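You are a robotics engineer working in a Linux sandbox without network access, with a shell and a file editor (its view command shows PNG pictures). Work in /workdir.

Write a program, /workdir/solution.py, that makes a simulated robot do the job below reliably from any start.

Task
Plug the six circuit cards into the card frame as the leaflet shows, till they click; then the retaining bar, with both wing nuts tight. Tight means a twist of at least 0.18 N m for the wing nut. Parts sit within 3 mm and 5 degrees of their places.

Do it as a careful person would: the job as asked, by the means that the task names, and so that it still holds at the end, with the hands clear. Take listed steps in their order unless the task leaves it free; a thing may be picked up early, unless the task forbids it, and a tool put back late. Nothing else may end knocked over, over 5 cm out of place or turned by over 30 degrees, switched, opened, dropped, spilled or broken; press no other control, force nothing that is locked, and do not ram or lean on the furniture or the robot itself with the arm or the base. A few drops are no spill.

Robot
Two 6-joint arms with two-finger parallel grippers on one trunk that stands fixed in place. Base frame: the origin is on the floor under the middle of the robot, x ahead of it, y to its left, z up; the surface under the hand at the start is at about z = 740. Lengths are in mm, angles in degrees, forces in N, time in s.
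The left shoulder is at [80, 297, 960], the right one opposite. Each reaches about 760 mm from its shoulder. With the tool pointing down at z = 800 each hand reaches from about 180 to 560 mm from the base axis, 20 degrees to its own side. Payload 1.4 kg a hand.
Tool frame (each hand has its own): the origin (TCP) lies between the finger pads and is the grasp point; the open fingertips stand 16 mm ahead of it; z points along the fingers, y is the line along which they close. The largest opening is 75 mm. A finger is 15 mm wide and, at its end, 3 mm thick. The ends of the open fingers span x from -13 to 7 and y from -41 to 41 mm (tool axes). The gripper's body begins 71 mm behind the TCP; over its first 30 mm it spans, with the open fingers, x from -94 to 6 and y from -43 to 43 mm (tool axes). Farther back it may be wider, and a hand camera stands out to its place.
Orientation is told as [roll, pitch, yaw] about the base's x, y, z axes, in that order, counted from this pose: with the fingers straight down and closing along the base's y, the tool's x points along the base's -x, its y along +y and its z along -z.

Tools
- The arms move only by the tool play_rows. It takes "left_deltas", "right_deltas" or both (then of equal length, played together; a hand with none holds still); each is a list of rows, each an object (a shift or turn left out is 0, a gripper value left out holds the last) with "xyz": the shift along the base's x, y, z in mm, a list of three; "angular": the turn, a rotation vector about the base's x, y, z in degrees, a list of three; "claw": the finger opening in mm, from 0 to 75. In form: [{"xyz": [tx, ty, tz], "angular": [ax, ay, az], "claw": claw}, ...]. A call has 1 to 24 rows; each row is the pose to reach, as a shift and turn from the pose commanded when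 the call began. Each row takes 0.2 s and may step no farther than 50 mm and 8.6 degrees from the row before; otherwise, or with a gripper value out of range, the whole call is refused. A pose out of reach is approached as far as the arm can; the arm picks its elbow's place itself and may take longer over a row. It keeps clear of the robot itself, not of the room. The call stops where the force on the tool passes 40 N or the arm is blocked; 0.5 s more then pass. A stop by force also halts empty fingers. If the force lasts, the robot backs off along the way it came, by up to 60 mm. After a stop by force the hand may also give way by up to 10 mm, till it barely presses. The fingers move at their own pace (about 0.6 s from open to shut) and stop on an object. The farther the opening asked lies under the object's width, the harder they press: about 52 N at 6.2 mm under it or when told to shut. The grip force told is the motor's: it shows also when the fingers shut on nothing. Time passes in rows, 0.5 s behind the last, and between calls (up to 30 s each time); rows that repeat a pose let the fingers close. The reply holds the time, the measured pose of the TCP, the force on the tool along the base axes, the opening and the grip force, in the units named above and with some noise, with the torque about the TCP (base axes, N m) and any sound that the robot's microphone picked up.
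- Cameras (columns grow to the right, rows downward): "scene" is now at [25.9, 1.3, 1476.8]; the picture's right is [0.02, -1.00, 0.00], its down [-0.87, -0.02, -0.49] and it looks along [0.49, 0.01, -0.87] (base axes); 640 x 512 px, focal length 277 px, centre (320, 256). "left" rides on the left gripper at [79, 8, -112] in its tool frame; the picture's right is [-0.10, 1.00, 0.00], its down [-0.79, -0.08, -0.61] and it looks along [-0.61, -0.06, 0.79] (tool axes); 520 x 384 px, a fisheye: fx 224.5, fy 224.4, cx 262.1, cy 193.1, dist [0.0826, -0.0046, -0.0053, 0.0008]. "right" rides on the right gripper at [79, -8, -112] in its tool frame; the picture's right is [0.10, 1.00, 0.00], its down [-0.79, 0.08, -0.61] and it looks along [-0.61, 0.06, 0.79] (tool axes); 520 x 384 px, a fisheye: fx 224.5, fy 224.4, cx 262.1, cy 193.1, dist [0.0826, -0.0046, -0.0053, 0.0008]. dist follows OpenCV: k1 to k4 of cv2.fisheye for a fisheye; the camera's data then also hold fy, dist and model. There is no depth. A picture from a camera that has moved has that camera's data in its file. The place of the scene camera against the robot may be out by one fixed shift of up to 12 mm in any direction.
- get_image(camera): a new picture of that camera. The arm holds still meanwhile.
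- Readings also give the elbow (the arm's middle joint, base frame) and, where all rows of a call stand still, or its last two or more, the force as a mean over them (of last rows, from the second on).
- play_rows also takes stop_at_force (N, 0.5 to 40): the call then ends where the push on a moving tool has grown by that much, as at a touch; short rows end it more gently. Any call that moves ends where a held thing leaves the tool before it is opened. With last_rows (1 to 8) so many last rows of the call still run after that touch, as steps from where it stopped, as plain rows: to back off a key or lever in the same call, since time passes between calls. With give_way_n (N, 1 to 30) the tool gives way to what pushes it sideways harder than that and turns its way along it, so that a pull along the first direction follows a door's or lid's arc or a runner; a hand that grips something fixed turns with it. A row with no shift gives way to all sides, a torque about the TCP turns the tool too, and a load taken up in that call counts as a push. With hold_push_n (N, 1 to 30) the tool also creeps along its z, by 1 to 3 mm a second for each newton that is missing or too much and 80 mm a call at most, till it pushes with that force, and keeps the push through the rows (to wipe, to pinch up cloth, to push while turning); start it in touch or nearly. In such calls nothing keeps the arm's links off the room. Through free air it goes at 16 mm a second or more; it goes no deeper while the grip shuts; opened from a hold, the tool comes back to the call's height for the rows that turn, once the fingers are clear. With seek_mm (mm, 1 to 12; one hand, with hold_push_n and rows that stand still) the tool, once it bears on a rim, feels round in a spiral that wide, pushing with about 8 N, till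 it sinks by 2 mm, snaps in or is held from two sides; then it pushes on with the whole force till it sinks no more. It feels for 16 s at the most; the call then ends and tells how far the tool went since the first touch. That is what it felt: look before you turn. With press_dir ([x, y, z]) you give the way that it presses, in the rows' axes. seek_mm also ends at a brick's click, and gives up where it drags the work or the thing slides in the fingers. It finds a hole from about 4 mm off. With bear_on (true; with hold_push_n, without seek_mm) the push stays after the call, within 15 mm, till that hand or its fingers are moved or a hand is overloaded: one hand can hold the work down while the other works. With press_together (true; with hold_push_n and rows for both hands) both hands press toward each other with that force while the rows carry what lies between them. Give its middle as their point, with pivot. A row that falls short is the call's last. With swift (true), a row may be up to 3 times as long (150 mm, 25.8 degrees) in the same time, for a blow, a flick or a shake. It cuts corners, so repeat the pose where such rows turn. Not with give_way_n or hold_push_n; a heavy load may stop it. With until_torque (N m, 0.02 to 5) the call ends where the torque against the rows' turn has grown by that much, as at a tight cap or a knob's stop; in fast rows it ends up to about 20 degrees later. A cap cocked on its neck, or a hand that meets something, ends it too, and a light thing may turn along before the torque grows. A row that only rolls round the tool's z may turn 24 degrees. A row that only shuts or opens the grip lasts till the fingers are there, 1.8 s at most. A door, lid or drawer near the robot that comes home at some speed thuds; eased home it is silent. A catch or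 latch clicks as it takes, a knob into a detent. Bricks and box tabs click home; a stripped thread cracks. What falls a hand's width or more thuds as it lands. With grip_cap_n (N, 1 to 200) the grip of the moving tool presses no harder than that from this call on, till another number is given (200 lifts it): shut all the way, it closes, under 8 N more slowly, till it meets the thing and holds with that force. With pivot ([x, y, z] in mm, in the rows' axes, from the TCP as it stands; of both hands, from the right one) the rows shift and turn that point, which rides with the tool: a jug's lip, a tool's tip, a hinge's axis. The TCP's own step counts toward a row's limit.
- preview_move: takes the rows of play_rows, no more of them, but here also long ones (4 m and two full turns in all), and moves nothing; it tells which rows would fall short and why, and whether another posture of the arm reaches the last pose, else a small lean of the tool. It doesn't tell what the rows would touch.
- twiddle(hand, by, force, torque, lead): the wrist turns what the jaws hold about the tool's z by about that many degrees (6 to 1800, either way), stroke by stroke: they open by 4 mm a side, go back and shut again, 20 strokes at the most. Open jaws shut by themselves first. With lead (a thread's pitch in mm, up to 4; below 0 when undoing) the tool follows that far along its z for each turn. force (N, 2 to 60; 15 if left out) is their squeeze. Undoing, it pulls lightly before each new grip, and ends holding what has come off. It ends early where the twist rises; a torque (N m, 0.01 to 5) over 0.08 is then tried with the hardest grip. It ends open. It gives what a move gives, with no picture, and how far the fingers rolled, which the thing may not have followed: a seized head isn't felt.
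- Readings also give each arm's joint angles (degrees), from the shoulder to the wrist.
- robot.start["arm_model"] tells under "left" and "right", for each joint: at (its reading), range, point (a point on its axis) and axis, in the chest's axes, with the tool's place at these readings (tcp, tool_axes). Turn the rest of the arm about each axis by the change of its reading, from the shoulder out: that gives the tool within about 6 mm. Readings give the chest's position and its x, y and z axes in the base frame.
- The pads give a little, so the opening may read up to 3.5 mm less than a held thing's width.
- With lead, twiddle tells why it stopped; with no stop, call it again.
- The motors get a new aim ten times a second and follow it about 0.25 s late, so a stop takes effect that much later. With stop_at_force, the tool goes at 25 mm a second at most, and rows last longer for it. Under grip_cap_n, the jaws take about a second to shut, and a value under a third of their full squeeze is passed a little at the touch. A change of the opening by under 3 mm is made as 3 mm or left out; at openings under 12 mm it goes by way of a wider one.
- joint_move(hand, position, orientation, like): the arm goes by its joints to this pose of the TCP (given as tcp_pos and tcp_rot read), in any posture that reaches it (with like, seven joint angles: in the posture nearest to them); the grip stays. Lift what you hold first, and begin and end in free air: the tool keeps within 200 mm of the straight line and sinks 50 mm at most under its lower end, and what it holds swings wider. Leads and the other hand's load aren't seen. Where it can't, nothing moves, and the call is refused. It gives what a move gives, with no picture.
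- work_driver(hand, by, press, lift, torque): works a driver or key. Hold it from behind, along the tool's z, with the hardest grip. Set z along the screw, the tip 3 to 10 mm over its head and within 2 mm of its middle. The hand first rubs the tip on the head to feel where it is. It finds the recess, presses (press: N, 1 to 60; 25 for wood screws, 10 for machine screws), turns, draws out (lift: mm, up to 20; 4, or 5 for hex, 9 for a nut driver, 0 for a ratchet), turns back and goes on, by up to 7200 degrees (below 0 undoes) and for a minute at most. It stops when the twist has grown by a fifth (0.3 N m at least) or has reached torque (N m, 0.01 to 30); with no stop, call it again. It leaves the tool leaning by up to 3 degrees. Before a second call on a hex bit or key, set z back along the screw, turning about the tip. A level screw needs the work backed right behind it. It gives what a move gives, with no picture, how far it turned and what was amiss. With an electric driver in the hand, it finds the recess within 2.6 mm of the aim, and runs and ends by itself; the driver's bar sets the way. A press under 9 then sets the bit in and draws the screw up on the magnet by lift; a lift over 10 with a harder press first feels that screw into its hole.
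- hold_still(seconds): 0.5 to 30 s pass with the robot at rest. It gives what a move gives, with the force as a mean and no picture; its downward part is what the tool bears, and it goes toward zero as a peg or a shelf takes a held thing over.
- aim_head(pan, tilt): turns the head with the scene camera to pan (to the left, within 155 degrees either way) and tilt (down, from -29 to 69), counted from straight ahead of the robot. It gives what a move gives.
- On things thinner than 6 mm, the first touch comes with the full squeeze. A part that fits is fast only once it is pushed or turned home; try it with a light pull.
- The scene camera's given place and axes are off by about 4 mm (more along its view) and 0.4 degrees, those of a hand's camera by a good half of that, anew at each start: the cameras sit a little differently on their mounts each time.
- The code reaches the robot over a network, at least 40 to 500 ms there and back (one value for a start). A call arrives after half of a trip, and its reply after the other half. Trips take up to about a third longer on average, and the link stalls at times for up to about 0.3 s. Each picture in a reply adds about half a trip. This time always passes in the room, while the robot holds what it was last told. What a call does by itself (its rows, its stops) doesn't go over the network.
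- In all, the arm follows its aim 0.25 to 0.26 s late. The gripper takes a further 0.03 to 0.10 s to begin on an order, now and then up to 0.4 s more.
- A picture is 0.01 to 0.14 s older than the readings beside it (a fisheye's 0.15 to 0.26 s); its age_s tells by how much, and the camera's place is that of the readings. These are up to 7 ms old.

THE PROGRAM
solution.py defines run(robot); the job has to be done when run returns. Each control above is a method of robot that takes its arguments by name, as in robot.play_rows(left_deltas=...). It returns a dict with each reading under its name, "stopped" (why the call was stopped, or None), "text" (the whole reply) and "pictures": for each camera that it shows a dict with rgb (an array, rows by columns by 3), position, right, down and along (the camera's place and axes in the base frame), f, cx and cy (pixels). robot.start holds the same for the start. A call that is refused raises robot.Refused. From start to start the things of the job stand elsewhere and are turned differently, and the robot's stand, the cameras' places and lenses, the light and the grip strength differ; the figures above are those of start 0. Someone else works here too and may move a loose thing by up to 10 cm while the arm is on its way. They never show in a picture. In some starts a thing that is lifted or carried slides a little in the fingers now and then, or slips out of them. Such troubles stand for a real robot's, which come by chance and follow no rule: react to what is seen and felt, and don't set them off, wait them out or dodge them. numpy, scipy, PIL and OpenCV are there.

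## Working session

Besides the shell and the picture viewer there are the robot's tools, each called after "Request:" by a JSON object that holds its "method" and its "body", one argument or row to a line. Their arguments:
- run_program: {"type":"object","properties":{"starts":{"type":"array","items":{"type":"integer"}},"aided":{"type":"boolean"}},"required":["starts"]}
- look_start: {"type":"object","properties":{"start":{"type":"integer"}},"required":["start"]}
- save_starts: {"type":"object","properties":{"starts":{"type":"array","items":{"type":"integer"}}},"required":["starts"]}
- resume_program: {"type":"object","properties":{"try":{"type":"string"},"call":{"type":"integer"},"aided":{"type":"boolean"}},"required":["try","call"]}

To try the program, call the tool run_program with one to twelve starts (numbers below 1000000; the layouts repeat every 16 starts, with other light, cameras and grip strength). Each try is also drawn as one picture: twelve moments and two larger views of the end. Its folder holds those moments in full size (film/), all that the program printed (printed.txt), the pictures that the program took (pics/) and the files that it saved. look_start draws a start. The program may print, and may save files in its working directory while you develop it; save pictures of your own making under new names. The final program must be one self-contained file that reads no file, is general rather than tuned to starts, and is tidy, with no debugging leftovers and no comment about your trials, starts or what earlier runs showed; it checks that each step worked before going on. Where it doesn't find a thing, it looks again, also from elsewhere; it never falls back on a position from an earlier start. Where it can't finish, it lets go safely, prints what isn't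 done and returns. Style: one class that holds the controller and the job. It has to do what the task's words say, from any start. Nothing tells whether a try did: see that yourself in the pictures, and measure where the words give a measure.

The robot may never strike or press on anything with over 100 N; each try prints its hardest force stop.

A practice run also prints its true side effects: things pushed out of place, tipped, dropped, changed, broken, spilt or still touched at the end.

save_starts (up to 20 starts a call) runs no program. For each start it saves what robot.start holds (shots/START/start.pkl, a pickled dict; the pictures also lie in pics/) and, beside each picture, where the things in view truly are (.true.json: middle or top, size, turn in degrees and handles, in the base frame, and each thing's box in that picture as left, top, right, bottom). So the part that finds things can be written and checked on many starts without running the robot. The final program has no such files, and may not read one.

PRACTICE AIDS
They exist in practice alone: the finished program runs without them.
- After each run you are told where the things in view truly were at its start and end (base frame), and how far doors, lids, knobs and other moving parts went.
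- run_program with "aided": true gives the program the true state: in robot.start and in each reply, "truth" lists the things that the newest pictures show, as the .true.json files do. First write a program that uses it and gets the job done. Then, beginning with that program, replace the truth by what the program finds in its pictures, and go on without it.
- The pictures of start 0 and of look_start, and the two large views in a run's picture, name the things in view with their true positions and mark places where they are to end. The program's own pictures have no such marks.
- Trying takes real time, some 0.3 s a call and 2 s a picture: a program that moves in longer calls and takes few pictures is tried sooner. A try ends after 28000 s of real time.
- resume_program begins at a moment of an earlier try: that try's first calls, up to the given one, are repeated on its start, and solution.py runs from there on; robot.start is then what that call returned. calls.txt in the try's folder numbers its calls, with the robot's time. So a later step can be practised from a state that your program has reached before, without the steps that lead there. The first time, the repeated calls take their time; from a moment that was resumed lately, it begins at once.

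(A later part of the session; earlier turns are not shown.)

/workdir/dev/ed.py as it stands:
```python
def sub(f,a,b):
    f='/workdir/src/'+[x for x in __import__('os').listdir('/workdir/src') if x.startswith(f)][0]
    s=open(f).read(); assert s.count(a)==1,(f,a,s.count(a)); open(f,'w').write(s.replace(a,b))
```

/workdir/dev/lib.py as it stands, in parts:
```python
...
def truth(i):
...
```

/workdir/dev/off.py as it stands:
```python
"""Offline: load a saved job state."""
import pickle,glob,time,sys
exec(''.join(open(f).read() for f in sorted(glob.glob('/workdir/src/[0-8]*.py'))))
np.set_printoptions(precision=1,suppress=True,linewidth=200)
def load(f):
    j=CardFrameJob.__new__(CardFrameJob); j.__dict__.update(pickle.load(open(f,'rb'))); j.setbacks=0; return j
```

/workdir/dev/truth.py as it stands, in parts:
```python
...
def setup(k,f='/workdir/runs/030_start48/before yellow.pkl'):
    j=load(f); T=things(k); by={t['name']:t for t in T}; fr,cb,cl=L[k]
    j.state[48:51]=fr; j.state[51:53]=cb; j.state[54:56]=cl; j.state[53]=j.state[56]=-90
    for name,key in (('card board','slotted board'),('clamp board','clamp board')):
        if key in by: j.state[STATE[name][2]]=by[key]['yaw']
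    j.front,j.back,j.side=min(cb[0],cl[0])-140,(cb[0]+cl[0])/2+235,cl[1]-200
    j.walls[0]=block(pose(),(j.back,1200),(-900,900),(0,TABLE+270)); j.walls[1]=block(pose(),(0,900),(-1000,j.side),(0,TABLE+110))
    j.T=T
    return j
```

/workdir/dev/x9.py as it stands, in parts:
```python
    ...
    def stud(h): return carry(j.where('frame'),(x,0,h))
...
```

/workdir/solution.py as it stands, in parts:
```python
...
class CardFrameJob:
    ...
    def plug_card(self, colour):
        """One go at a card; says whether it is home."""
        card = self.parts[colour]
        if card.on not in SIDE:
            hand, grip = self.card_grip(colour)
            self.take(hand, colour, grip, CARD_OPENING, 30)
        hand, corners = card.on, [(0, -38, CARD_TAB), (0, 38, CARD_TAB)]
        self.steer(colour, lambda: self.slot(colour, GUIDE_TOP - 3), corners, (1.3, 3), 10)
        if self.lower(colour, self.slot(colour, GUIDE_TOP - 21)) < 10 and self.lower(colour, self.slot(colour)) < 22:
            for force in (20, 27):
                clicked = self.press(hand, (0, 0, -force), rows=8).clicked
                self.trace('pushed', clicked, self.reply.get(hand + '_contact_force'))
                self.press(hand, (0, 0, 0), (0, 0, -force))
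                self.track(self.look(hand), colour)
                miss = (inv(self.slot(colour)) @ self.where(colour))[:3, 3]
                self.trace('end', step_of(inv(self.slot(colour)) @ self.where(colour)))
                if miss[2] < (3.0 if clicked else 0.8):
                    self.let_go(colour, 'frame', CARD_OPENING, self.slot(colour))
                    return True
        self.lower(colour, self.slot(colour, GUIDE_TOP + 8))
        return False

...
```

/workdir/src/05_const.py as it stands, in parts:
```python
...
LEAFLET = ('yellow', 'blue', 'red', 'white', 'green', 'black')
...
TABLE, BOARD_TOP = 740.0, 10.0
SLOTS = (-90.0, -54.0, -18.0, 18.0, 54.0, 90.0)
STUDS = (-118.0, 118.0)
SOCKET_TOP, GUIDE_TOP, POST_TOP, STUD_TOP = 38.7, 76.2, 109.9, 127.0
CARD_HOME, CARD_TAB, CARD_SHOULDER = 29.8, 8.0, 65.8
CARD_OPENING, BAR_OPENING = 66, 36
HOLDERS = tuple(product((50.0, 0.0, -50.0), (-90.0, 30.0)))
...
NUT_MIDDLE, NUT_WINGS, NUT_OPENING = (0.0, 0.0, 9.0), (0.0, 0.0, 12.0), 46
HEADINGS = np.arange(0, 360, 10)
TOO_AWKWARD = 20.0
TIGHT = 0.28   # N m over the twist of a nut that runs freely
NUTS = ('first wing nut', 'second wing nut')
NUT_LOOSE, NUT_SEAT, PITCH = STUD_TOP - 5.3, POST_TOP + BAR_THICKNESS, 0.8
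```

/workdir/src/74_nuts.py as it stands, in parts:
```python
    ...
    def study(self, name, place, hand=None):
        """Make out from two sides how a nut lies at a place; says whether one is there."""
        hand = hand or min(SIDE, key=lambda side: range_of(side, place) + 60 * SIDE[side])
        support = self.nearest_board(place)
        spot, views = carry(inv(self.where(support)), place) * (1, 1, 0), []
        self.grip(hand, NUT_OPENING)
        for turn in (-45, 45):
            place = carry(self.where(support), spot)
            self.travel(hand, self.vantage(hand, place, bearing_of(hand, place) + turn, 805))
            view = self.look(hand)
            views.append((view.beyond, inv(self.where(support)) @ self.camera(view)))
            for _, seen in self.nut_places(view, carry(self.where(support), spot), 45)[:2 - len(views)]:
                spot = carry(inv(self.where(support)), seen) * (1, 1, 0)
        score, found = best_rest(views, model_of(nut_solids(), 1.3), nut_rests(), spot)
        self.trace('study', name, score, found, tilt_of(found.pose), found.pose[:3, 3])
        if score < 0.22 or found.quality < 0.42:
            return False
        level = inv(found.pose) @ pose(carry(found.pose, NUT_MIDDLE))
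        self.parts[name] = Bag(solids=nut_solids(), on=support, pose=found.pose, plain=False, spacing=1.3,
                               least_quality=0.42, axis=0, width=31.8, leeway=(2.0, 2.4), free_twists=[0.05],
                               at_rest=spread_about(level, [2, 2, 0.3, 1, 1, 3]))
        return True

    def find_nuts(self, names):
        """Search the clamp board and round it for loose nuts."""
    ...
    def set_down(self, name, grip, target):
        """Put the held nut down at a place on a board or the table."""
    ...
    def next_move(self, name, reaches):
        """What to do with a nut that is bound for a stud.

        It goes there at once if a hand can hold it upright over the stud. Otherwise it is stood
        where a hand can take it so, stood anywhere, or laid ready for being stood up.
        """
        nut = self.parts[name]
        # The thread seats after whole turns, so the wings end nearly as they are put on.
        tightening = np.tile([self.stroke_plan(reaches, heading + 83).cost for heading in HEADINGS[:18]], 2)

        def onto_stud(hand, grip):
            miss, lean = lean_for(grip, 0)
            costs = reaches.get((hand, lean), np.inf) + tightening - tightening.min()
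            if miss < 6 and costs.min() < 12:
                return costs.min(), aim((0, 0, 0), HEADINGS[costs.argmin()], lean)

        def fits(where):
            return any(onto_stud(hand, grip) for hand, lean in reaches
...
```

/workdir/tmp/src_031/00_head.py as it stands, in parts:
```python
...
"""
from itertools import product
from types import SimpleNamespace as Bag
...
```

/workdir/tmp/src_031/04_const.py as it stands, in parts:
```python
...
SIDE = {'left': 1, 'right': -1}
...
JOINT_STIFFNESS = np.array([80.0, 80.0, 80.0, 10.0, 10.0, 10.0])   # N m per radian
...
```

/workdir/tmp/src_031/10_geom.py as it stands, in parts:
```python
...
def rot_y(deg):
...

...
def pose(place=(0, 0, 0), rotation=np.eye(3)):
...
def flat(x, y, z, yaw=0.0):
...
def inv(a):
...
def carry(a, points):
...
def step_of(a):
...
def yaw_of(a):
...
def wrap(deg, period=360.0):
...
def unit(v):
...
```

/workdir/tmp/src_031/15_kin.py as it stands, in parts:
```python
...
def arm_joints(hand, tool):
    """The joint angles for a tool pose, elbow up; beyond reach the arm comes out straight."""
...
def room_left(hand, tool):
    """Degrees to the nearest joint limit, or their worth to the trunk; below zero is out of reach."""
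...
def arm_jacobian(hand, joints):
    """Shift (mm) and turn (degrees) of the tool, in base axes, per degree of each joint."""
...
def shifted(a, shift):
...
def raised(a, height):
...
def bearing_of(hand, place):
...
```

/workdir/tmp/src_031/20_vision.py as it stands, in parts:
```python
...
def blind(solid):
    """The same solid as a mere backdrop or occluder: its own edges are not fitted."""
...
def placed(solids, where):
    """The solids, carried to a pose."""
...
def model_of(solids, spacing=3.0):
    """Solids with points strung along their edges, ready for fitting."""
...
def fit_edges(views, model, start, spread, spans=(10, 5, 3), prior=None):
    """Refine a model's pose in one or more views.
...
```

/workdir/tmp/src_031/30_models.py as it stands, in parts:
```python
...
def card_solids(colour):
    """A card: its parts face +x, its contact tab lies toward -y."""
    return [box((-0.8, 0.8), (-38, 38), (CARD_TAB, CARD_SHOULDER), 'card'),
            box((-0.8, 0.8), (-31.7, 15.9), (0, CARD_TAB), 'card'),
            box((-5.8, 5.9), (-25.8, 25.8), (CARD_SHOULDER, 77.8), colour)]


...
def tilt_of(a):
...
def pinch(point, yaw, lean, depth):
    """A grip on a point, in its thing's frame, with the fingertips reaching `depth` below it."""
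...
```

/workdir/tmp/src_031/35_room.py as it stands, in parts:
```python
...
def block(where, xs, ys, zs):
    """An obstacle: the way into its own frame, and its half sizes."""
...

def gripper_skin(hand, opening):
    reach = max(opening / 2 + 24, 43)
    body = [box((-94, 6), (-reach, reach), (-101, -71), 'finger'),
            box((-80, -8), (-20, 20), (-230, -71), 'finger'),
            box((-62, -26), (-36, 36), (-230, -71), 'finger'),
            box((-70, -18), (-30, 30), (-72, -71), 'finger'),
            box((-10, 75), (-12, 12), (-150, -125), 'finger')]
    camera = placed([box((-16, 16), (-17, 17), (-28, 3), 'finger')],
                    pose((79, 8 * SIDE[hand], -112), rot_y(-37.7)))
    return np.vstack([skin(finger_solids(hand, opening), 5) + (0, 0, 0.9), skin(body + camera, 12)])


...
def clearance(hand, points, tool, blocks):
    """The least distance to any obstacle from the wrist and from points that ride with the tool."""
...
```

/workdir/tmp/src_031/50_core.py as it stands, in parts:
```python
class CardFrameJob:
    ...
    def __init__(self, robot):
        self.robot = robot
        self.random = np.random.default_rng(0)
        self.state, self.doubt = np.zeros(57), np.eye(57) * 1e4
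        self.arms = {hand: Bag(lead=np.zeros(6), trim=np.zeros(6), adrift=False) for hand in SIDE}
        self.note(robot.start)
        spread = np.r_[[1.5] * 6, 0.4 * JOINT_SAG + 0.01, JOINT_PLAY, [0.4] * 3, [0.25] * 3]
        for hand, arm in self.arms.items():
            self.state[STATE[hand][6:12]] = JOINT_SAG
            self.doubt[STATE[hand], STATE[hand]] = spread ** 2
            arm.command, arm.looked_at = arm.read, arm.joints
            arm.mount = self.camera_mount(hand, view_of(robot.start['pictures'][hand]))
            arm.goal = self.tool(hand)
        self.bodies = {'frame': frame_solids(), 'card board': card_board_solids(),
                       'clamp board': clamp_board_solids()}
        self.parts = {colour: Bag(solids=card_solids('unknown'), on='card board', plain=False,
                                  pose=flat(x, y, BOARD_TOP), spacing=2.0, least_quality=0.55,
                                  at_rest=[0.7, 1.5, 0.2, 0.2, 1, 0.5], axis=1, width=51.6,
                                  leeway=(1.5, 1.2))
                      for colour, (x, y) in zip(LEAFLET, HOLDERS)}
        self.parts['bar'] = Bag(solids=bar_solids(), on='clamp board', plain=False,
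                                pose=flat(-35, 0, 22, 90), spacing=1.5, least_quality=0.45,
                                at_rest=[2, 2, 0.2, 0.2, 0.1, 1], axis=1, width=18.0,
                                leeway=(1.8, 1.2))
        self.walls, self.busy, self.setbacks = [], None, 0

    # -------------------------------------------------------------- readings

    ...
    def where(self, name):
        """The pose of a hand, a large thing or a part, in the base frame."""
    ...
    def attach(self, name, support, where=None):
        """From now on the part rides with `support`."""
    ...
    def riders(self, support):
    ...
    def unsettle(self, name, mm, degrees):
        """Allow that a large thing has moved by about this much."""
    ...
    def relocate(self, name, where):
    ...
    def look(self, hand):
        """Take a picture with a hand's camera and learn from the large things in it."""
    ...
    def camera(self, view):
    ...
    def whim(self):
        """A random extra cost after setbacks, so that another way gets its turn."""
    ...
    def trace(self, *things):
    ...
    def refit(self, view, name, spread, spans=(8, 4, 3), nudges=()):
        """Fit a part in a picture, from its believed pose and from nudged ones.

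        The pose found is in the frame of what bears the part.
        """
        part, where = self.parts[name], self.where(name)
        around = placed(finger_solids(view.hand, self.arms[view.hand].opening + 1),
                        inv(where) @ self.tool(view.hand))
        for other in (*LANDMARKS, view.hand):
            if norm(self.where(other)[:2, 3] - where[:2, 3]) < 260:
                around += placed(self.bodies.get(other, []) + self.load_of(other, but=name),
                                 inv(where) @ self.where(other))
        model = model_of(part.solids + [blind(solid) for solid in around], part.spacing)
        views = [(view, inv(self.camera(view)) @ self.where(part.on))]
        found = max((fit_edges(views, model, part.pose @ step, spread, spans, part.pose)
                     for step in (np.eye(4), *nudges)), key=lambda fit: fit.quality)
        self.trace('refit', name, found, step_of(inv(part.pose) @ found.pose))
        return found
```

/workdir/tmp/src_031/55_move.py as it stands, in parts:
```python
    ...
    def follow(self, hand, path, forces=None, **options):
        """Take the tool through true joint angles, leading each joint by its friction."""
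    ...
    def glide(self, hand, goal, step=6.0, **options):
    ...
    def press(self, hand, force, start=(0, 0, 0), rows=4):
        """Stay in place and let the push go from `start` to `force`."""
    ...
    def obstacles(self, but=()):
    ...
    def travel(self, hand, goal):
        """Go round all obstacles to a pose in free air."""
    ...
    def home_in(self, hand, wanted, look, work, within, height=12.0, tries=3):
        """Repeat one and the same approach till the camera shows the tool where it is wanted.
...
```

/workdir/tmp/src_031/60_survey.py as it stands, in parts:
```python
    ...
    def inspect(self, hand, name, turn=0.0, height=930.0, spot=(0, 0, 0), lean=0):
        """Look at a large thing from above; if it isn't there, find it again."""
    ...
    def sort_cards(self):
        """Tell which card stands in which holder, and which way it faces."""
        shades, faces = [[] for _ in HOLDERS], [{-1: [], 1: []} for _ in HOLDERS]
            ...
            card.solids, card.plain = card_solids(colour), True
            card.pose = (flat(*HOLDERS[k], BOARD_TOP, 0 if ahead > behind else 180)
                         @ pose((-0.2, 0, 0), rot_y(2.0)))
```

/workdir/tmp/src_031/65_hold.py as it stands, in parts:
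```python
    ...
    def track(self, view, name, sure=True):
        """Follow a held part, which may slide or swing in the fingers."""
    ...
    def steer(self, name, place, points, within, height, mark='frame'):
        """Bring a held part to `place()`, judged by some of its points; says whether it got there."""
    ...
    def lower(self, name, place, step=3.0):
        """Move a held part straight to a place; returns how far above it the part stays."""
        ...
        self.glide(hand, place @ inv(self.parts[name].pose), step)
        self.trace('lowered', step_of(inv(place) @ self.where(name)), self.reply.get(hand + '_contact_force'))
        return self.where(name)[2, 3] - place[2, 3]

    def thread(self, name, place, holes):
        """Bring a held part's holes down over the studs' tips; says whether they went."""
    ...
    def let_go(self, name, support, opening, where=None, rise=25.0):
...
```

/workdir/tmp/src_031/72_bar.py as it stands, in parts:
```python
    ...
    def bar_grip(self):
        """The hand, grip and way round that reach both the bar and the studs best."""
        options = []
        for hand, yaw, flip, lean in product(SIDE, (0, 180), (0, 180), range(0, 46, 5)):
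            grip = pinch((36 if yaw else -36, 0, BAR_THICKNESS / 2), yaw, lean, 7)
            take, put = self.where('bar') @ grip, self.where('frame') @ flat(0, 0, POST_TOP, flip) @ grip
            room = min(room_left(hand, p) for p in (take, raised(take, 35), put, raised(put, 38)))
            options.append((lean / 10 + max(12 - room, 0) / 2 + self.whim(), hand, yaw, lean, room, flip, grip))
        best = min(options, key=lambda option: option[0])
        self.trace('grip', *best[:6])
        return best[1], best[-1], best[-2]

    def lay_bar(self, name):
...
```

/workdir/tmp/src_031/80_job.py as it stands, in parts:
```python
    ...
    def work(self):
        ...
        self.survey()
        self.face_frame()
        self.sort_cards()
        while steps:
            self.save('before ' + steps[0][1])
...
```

```bash
cd /workdir && cat > src/76_screw.py <<'E'

    # -------------------------------------------------------------- working at the studs

    def on_stud(self, x, height, heading, lean):
        """The tool's pose round a nut that is at this height on a stud."""
        wings = carry(self.where('frame'), np.add((x, 0, height), NUT_WINGS))
        return pinch(wings, heading, lean, 7.5) @ pose((0.8, 0, 0))

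    def reaches(self, x):
        """For each hand and lean, how awkward the hand is at a stud of the full frame, by heading."""
        frame, reaches = self.where('frame'), {}
        blocks = self.obstacles(but=NUTS) + [block(frame, (-128, 128), (-9, 9), (0, NUT_SEAT)),
                                             block(frame, (-96, 96), (-38, 38), (0, CARD_HOME + CARD_TOP))]
        for hand, lean in product(SIDE, range(0, 46, 5)):
            turns = wrap(HEADINGS - bearing_of(hand, carry(frame, (x, 0, 0))))
            costs = np.abs(turns) / 120 + lean / 20 + [
                awkwardness(hand, self.on_stud(x, NUT_SEAT, heading, lean), 22, NUT_OPENING, blocks)
                for heading in HEADINGS]
            if costs.min() < IMPOSSIBLE:
                reaches[hand, lean] = costs
        return reaches

    def stroke_plan(self, reaches):
        """The hand, lean, first heading and sweep of the best strokes at a stud."""
        plans = [Bag(cost=costs[np.arange(k - sweep // 10, k + 1)].max() + 3 * (sweep == 90) + self.whim(),
                     hand=hand, lean=lean, first=HEADINGS[k], sweep=sweep)
                 for ((hand, lean), costs), sweep, k in product(reaches.items(), (90, 180), range(len(HEADINGS)))]
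        return min(plans, key=lambda plan: plan.cost, default=Bag(cost=IMPOSSIBLE))

    def draw_frame(self, x, reaches):
        """Draw the frame a little way by one post, half lifting it, toward the middle of the bench."""
        (hand, lean), costs = min(reaches.items(), key=lambda reach: reach[1].min())

        def wanted():
            return self.on_stud(x, POST_TOP - 24, HEADINGS[costs.argmin()], lean)

        self.grip(hand, NUT_OPENING)
        self.travel(hand, raised(wanted(), 45))
        self.look(hand)
        self.home_in(hand, wanted, lambda: self.look(hand), [(0, 0, 10)], (2.0, 3.0), 20)
        self.grip(hand, 0)
        start = self.tool(hand)
        way = unit((BENCH_MIDDLE - start[:3, 3]) * (1, 1, 0))
        force = 3 * way + (0, 0, 10)
        self.press(hand, force)
        for lead in range(10, 101, 5):
            self.follow(hand, [arm_joints(hand, shifted(start, lead * way))], [force])
            self.trace('drawn', lead, self.tool(hand)[:3, 3] - start[:3, 3], self.reply.get(hand + '_contact_force'))
            if (self.tool(hand) - start)[:3, 3] @ way > FRAME_DRAW or self.arms[hand].adrift:
                break
        moved = (self.tool(hand) - start)[:3, 3] * (1, 1, 0)
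        self.follow(hand, [arm_joints(hand, shifted(start, moved))] * 5, np.linspace(force, 0, 5))
        self.grip(hand, NUT_OPENING)
        self.glide(hand, raised(self.arms[hand].goal, 45), 8)
        self.relocate('frame', shifted(self.where('frame'), moved))
        self.inspect(hand, 'frame')

    def bring_studs_in_reach(self):
        for x in STUDS:
            reaches = self.reaches(x)
            self.trace('stud', x, self.stroke_plan(reaches))
            if reaches and self.stroke_plan(reaches).cost > 9.5:
                return self.draw_frame(x, reaches)

    def twist(self, hand):
        """The clockwise torque about the vertical, by the reading and by how far the joints trail."""
        arm = self.arms[hand]
        jacobian = arm_jacobian(hand, arm.joints)
        jacobian[:3] = np.degrees(jacobian[:3]) / 1000
        lag = np.degrees(jacobian.T / JOINT_STIFFNESS[:, None])
        likely = np.diag(np.square([1.5, 1.5, 2.0, 0.04, 0.04, 0.6]))
        noise = np.diag(np.square([0.15, 0.4, 0.5, 0.5, 0.25, 0.2]))
        wrench = likely @ lag.T @ np.linalg.solve(lag @ likely @ lag.T + noise, arm.target - arm.joints)
        self.trace('twist', -wrench[5], arm.torque[2], arm.opening)
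        return (arm.torque[2] - wrench[5]) / 2

    def watch_nut(self, hand, name):
        """Look at a nut on a stud and correct its turn; returns the height at which it shows."""
        nut, view = self.parts[name], self.look(hand)
        found = self.refit(view, name, [0.5, 0.5, 1.0, 0.5, 0.5, 4], (4, 3))
        if found.quality < nut.least_quality + 0.18:
            turns = [flat(0, 0, 0, turn) for turn in range(-75, 91, 15) if turn]
            other = self.refit(view, name, [0.5, 0.5, 1.5, 0.5, 0.5, 90], (4, 3), turns)
            found = other if other.quality > found.quality + 0.06 else found
        self.trace('nut', found, found.pose[:3, 3], nut.pose[2, 3], yaw_of(self.where('frame') @ found.pose))
        turn = yaw_of(inv(nut.pose) @ found.pose)
        if abs(turn) > 6:
            nut.pose = nut.pose @ flat(0, 0, 0, turn)
        return found.pose[2, 3]

    def screw(self, name, x, plan):
        """Turn a nut down its stud, gripping it by the wing tips or the hub; says whether it ends tight."""
        hand, nut = plan.hand, self.parts[name]
        heading, twists, total = plan.first, [0.05], 0.0

        def tool(heading):
            return self.on_stud(x, nut.pose[2, 3], heading, plan.lean)

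        def start():
            return min(plan.first + 8 - (plan.first + 8 - yaw_of(self.where(name))) % 90, plan.first + 2)

        def by_tips():
            return abs(wrap(start() - yaw_of(self.where(name)), 180)) > 45

        def swing(start, end, step, height):
            headings = np.linspace(start, end, int(abs(end - start) / step) + 2)[1:]
            self.follow(hand, [arm_joints(hand, raised(tool(h), height)) for h in headings])

        self.grip(hand, NUT_OPENING)
        self.travel(hand, raised(tool(heading), 22))
        self.watch_nut(hand, name)
        while total < self.limit:
            if start() - heading > 30:
                swing(heading, start() - 15, 8, 6)
            self.home_in(hand, lambda: tool(start()), lambda: by_tips() and self.watch_nut(hand, name),
                         [(0, -15, 9), (0, 15, 9)], (2.3, 2.0), 5)
            heading, end = start(), plan.first - (plan.sweep if by_tips() else 90)
            width = self.grip(hand, 0)
            self.trace('GRIP', by_tips(), width, heading - plan.first, total, step_of(inv(tool(heading)) @ self.tool(hand)))
            if width < 8:
                self.grip(hand, NUT_OPENING)
                raise LookupError(f'the {name} is not on its stud')
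            before, extra = self.tool(hand), 0.0
            while heading > end + 1 and extra < TIGHT:
                free_run = (nut.pose[2, 3] - NUT_SEAT - 0.2) / PITCH * 360 + yaw_of(self.tool(hand) @ inv(before))
                step = min(heading - end, max(free_run, 20) if extra < 0.09 else 5)
                swing(heading, heading - step, 7, -1.5)
                heading -= step
                twists.append(self.twist(hand))
                extra = twists[-1] - np.median(twists)
            turn = wrap(yaw_of(self.tool(hand) @ inv(before)) + 90) - 90
            total -= turn
            nut.pose = nut.pose @ flat(0, 0, max(turn * PITCH / 360, NUT_SEAT - nut.pose[2, 3]), turn)
            self.grip(hand, NUT_OPENING)
            if extra >= TIGHT and self.watch_nut(hand, name) < NUT_SEAT + 1.8:
                self.trace('TIGHT', total, extra)
                self.glide(hand, raised(self.arms[hand].goal, 22), 8)
                return True
        return self.limit < 3000

    def fasten(self, name):
        """One go at a wing nut; says whether it is tight."""
        x = STUDS[NUTS.index(name)]
        if name not in self.parts:
            self.find_nuts([nut for nut in NUTS if nut not in self.parts])
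        if name not in self.parts:
            raise RuntimeError(f'the {name} is not to be seen')
        nut, reaches = self.parts[name], self.reaches(x)
        plan = self.stroke_plan(reaches)
        self.trace('plan', plan)
        if plan.cost >= IMPOSSIBLE:
            raise RuntimeError('a stud is out of reach')
        if nut.on != 'frame':
            move = self.next_move(name, reaches)
            self.trace('MOVE', move.hand, move.onto_stud, move.cost, move.target[:3, 3], tilt_of(move.target), arm_joints(move.hand, self.where(name) @ move.grip).round())
            if nut.on not in SIDE:
                self.take(move.hand, name, move.grip, NUT_OPENING, 25)
            if not move.onto_stud:
                self.set_down(name, move.grip, move.target)
                if not self.study(name, self.where(name)[:3, 3]):
                    raise LookupError(f'the {name} did not stay where it was put')
                return False

            def place(height):
                return flat(*carry(self.where('frame'), (x, 0, height)), yaw_of(move.target @ nut.pose))

            if not self.thread(name, place, [(0, 0, 0)]):
                return False
            self.let_go(name, 'frame', NUT_OPENING, place(NUT_LOOSE))
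        return self.screw(name, x, plan)
E
cat > src/70_cards.py <<'E'

    # -------------------------------------------------------------- the cards

    def slot(self, colour, height=CARD_HOME):
        return self.where('frame') @ pose((SLOTS[LEAFLET.index(colour)], 0, height))

    def card_move(self, colour):
        """The best hand and grip for a card, and the holder where it must be gripped anew, if any."""
        ways = list(product(SIDE, (0, 180), range(-10, 46, 5)))
        grips = [pinch((0, 0, 71.5), yaw, lean, 5.5) for _, yaw, lean in ways]
        blocks, board = self.obstacles(but=[colour]), self.where('card board')

        def costs(where, rise):
            return np.array([awkwardness(hand, where @ grip, rise, CARD_OPENING, blocks) + abs(lean) / 20
                             + (hand == 'right') + self.whim() for (hand, _, lean), grip in zip(ways, grips)])

        take = costs(self.where(colour), 30)
        put = costs(self.slot(colour), 62) + [2 * (room_left(hand, self.slot(colour, 125) @ grip) < 2)
                                              for (hand, _, _), grip in zip(ways, grips)]
        options = [(take + put, None)]
        others = [part.pose[:2, 3] for name, part in self.riders('card board').items() if name != colour]
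        for place, yaw in product(HOLDERS, (0, 180)):
            if all(norm(other - place) > 20 for other in others):
                there = costs(board @ flat(*place, BOARD_TOP, yaw), 34)
                options.append((take + there + (there + put).min() + 9, flat(*place, BOARD_TOP, yaw)))
        totals, holder = min(options, key=lambda option: option[0].min())
        self.trace('grip', colour, totals.min(), ways[totals.argmin()], None if holder is None else (holder[:2, 3], yaw_of(holder)))
        if totals.min() > IMPOSSIBLE:
            raise RuntimeError(f'the {colour} card is out of reach')
        return ways[totals.argmin()][0], grips[totals.argmin()], holder

    def shelve(self, colour, holder):
        """Stand the held card in a holder: touch down beside the slit and wipe across till it drops in."""
        hand, tab = self.parts[colour].on, [(0, -32, 0), (0, 16, 0)]

        def place(aside, height):
            return self.where('card board') @ holder @ pose((aside, 0, height))

        for side in (1, -1):
            self.steer(colour, lambda: place(2 * side, 19), tab, (1.0, 1.5), 9, 'card board')
            if any(self.lower(colour, place(aside * side, 6), 1.5) < 6.5 for aside in (2, -1, -4, -7, -10, -13)):
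                self.lower(colour, place(0, -2))
                self.unsettle('card board', 2, 0.5)
                self.track(self.look(hand), colour, sure=False)
                self.trace('shelved', step_of(inv(place(0, 0)) @ self.where(colour)))
                if (np.abs(carry(inv(place(0, 0)) @ self.where(colour), (0, 0, 8)) - (0, 0, 8)) < (3, 5, 4)).all():
                    return self.let_go(colour, 'card board', CARD_OPENING, place(0, 0) @ CARD_SLOUCH)
            self.glide(hand, raised(self.tool(hand), 25))

    def plug_card(self, colour):
        """One go at a card; says whether it is home."""
        card = self.parts[colour]
        if card.on not in SIDE:
            hand, grip, card.stopover = self.card_move(colour)
            self.take(hand, colour, grip, CARD_OPENING, 30)
        if card.stopover is not None:
            self.shelve(colour, card.stopover)
            return False
        hand, corners = card.on, [(0, -38, CARD_TAB), (0, 38, CARD_TAB)]
        self.steer(colour, lambda: self.slot(colour, GUIDE_TOP - 3), corners, (1.3, 3), 10)
        if self.lower(colour, self.slot(colour, GUIDE_TOP - 21)) < 10 and self.lower(colour, self.slot(colour)) < 22:
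            for force in (20, 27):
                clicked = self.press(hand, (0, 0, -force), rows=8).clicked
                self.trace('pushed', clicked, self.reply.get(hand + '_contact_force'))
                self.press(hand, (0, 0, 0), (0, 0, -force))
                self.track(self.look(hand), colour)
                miss = (inv(self.slot(colour)) @ self.where(colour))[:3, 3]
                self.trace('end', step_of(inv(self.slot(colour)) @ self.where(colour)))
                if miss[2] < (3.0 if clicked else 0.8):
                    self.let_go(colour, 'frame', CARD_OPENING, self.slot(colour))
                    return True
        self.lower(colour, self.slot(colour, GUIDE_TOP + 8))
        return False
E
cat >> src/35_room.py <<'E'


def awkwardness(hand, tool, rise, opening, blocks):
    """A cost for working at a pose and above it, by the room in the joints and round the gripper's body."""
    room = min(room_left(hand, tool), room_left(hand, raised(tool, rise)))
    if room > 0:
        points = gripper_skin(hand, opening)
        room = min(room, clearance(hand, points[points[:, 2] < -20], tool, blocks) - 2)
    return max(14 - room, 0) / 2 if room > 0 else IMPOSSIBLE
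E
cat > tmp/e.py <<'E'
exec(open('/workdir/dev/ed.py').read())
sub('00',"from itertools","from functools import lru_cache\nfrom itertools")
sub('35',"def gripper_skin","@lru_cache(maxsize=32)\ndef gripper_skin")
sub('05',"TOO_AWKWARD = 20.0\n","IMPOSSIBLE = 100.0   # the cost of a way that cannot be gone\nBENCH_MIDDLE, FRAME_DRAW = (400.0, 0.0, TABLE), 30.0\n")
sub('05',"CARD_HOME, CARD_TAB, CARD_SHOULDER = 29.8, 8.0, 65.8","CARD_HOME, CARD_TAB, CARD_SHOULDER, CARD_TOP = 29.8, 8.0, 65.8, 77.8")
sub('30',"(CARD_SHOULDER, 77.8), colour)]\n","(CARD_SHOULDER, CARD_TOP), colour)]\n\n\nCARD_SLOUCH = pose((-0.2, 0, 0), rot_y(2.0))   # how a card leans in its holder\n")
sub('60',"""            card.pose = (flat(*HOLDERS[k], BOARD_TOP, 0 if ahead > behind else 180)
                         @ pose((-0.2, 0, 0), rot_y(2.0)))""","""            card.pose = flat(*HOLDERS[k], BOARD_TOP, 0 if ahead > behind else 180) @ CARD_SLOUCH""")
sub('74',"""        # The thread seats after whole turns, so the wings end nearly as they are put on.
        tightening = np.tile([self.stroke_plan(reaches, heading + 83).cost for heading in HEADINGS[:18]], 2)
""","")
sub('74',"""            costs = reaches.get((hand, lean), np.inf) + tightening - tightening.min()
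            if miss < 6 and costs.min() < 12:
""","""            costs = reaches.get((hand, lean))
            if miss < 6 and costs is not None and costs.min() < 8:
""")
sub('74'," free_twists=[0.05],","")
sub('50',"""        model = model_of(part.solids + [blind(solid) for solid in around], part.spacing)
        views = [(view, inv(self.camera(view)) @ self.where(part.on))]
        found = max((fit_edges(views, model, part.pose @ step, spread, spans, part.pose)
                     for step in (np.eye(4), *nudges)), key=lambda fit: fit.quality)
""","""        around = [blind(solid) for solid in around]
        views = [(view, inv(self.camera(view)) @ self.where(part.on))]
        found = max((fit_edges(views, model_of(part.solids + placed(around, inv(step)), part.spacing),
                               part.pose @ step, spread, spans, part.pose)
                     for step in (np.eye(4), *nudges)), key=lambda fit: fit.quality)
""")
sub('50',"self.setbacks = [], None, 0\n","self.setbacks = [], None, 0\n        self.limit = 3600\n")
sub('72',"""        options = []
        for hand, yaw, flip, lean""","""        options, blocks = [], self.obstacles(but=['bar'])
        for hand, yaw, flip, lean""")
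sub('72',"""            room = min(room_left(hand, p) for p in (take, raised(take, 35), put, raised(put, 38)))
            options.append((lean / 10 + max(12 - room, 0) / 2 + self.whim(), hand, yaw, lean, room, flip, grip))
        best = min(options, key=lambda option: option[0])
        self.trace('grip', *best[:6])
        return best[1], best[-1], best[-2]
""","""            cost = sum(awkwardness(hand, tool, 35, BAR_OPENING, blocks) for tool in (take, put))
            options.append((cost + lean / 10 + self.whim(), hand, grip, flip))
        cost, *best = min(options, key=lambda option: option[0])
        self.trace('grip bar', cost, best[0], tilt_of(best[1]), best[2])
        if cost > IMPOSSIBLE:
            raise RuntimeError('the bar is out of reach')
        return best
""")
sub('80',"        self.sort_cards()\n","        self.bring_studs_in_reach()\n        self.sort_cards()\n")
E
python3 tmp/e.py; cat > tmp/a.py <<'E'
exec(open('/workdir/dev/truth.py').read())
for k in L:
    j=setup(k); out=[]; t=time.time()
    for x in STUDS:
        R=j.reaches(x); p=j.stroke_plan(R)
        if p.cost>9.5:
            post=carry(j.where('frame'),(x,0,0)); j.state[48:50]+=32*unit(BENCH_MIDDLE-post)[:2]; print('  draw',x,p.cost)
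    print(k,end=' ')
    for x in STUDS:
        p=j.stroke_plan(j.reaches(x)); print('%s%d/%d c%.1f'%(p.hand[0],p.lean,p.sweep,p.cost),end=' ')
    j.trace=lambda *a: out.append('%s %.0f %s%s'%(a[1][:3],a[2],a[3][0][0]+str(a[3][2]),'' if a[4] is None else ' VIA%s %d'%a[4]) if a[0]=='grip' else 'bar %.0f %s%d'%(a[1],a[2][0],180-a[3]))
    for c in LEAFLET:
        for _ in range(3):
            try: h,g,hold=j.card_move(c)
            except RuntimeError as e: print(e); break
            if hold is None: break
            j.parts[c].pose=hold
        j.attach(c,'frame',j.slot(c))
    try: j.bar_grip()
    except RuntimeError as e: print(e)
    print('|',' | '.join(out),'%.0fs'%(time.time()-t))
E
python3 tmp/a.py
```

```text
0 l0/180 c0.8 r15/90 c4.2 | yel 0 l0 | blu 0 l0 | red 0 l5 | whi 1 l10 | gre 2 l15 | bla 2 l25 | bar 4 r0 2s
1 l30/90 c4.9 l0/180 c0.8 | yel 2 l20 | blu 2 l15 | red 1 l10 | whi 0 l5 | gre 0 l0 | bla 0 l0 | bar 3 l30 2s
2 l15/90 c4.2 r0/180 c0.8 | yel 5 l-10 | blu 5 l-10 | red 5 l-5 | whi 5 l0 | gre 6 l0 | bla 5 l0 | bar 1 r10 2s
3 l5/180 c1.7 r25/90 c4.6 | yel 2 l15 | blu 2 l20 | red 14 l-10 VIA[ 50. -90.] 0 | red 3 l30 | whi 4 l35 | gre 7 l40 | bla 11 l45 | bar 6 r14 2s
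4 r0/180 c0.8 l5/180 c1.0 | yel 11 l25 | blu 10 l20 | red 2 l20 | whi 2 l15 | gre 1 l10 | bla 1 l5 | bar 0 r0 2s
  draw -118.0 9.768503437005013
5 l0/180 c2.7 r10/90 c3.9 | yel 0 l0 | blu 6 l0 | red 0 l0 | whi 6 l0 | gre 0 l5 | bla 7 l10 | bar 0 r0 2s
6 r25/90 c4.7 l0/180 c0.8 | yel 5 l20 | blu 4 r20 | red 1 l10 | whi 0 l5 | gre 0 l0 | bla 0 l0 | bar 0 r5 2s
7 r5/180 c1.0 l5/180 c3.0 | yel 17 l5 VIA[ 0. 30.] 180 | yel 6 l45 | blu 14 l-5 VIA[ 50. -90.] 180 | blu 4 r25 | red 4 l35 | whi 5 l25 | gre 4 l20 | bla 3 l15 | bar 1 r5 2s
8 r30/90 c5.0 l0/180 c0.8 | yel 2 l25 | blu 2 l15 | red 1 l10 | whi 0 l5 | gre 0 l0 | bla 0 l0 | bar 3 l30 2s
9 l25/90 c4.6 l0/180 c0.8 | yel 2 l20 | blu 2 l15 | red 1 l10 | whi 0 l5 | gre 0 l0 | bla 0 l0 | bar 4 l35 2s
10 l5/180 c1.0 r0/180 c0.8 | yel 1 l-5 | blu 1 l-5 | red 1 l-10 | whi 2 l-10 | gre 2 l25 | bla 2 l25 | bar 0 r0 2s
  draw 118.0 102.77765568243913
11 r5/180 c1.0 r45/90 c8.3 | yel 4 l35 | blu 2 l15 | red 15 l-10 VIA[ 50. -90.] 0 | red 2 l25 | whi 3 l30 | gre 8 l35 | bla 8 l45 | bar 2 r14 2s
12 l0/180 c0.8 r5/180 c1.2 | yel 0 l5 | blu 1 l10 | red 4 r25 | whi 2 l20 | gre 2 l25 | bla 4 l35 | bar 0 r0 2s
13 l0/180 c0.8 l40/90 c5.4 | yel 0 l0 | blu 0 l5 | red 1 l10 | whi 2 l15 | gre 3 l20 | bla 3 l30 | bar 4 l45 1s
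14 r0/180 c0.8 r30/90 c4.9 | yel 2 l25 | blu 3 l30 | red 6 r35 | whi 11 l45 | gre 12 l0 VIA[ 50. -90.] 180 | gre 4 r15 | bla 14 l0 VIA[-50. -90.] 180 | bla 5 r25 | bar 0 r0 2s
15 l0/180 c0.8 r5/180 c3.1 | yel 0 l0 | blu 0 l5 | red 1 l10 | whi 2 l15 | gre 2 l20 | bla 2 l25 | bar 2 r19 2s
```

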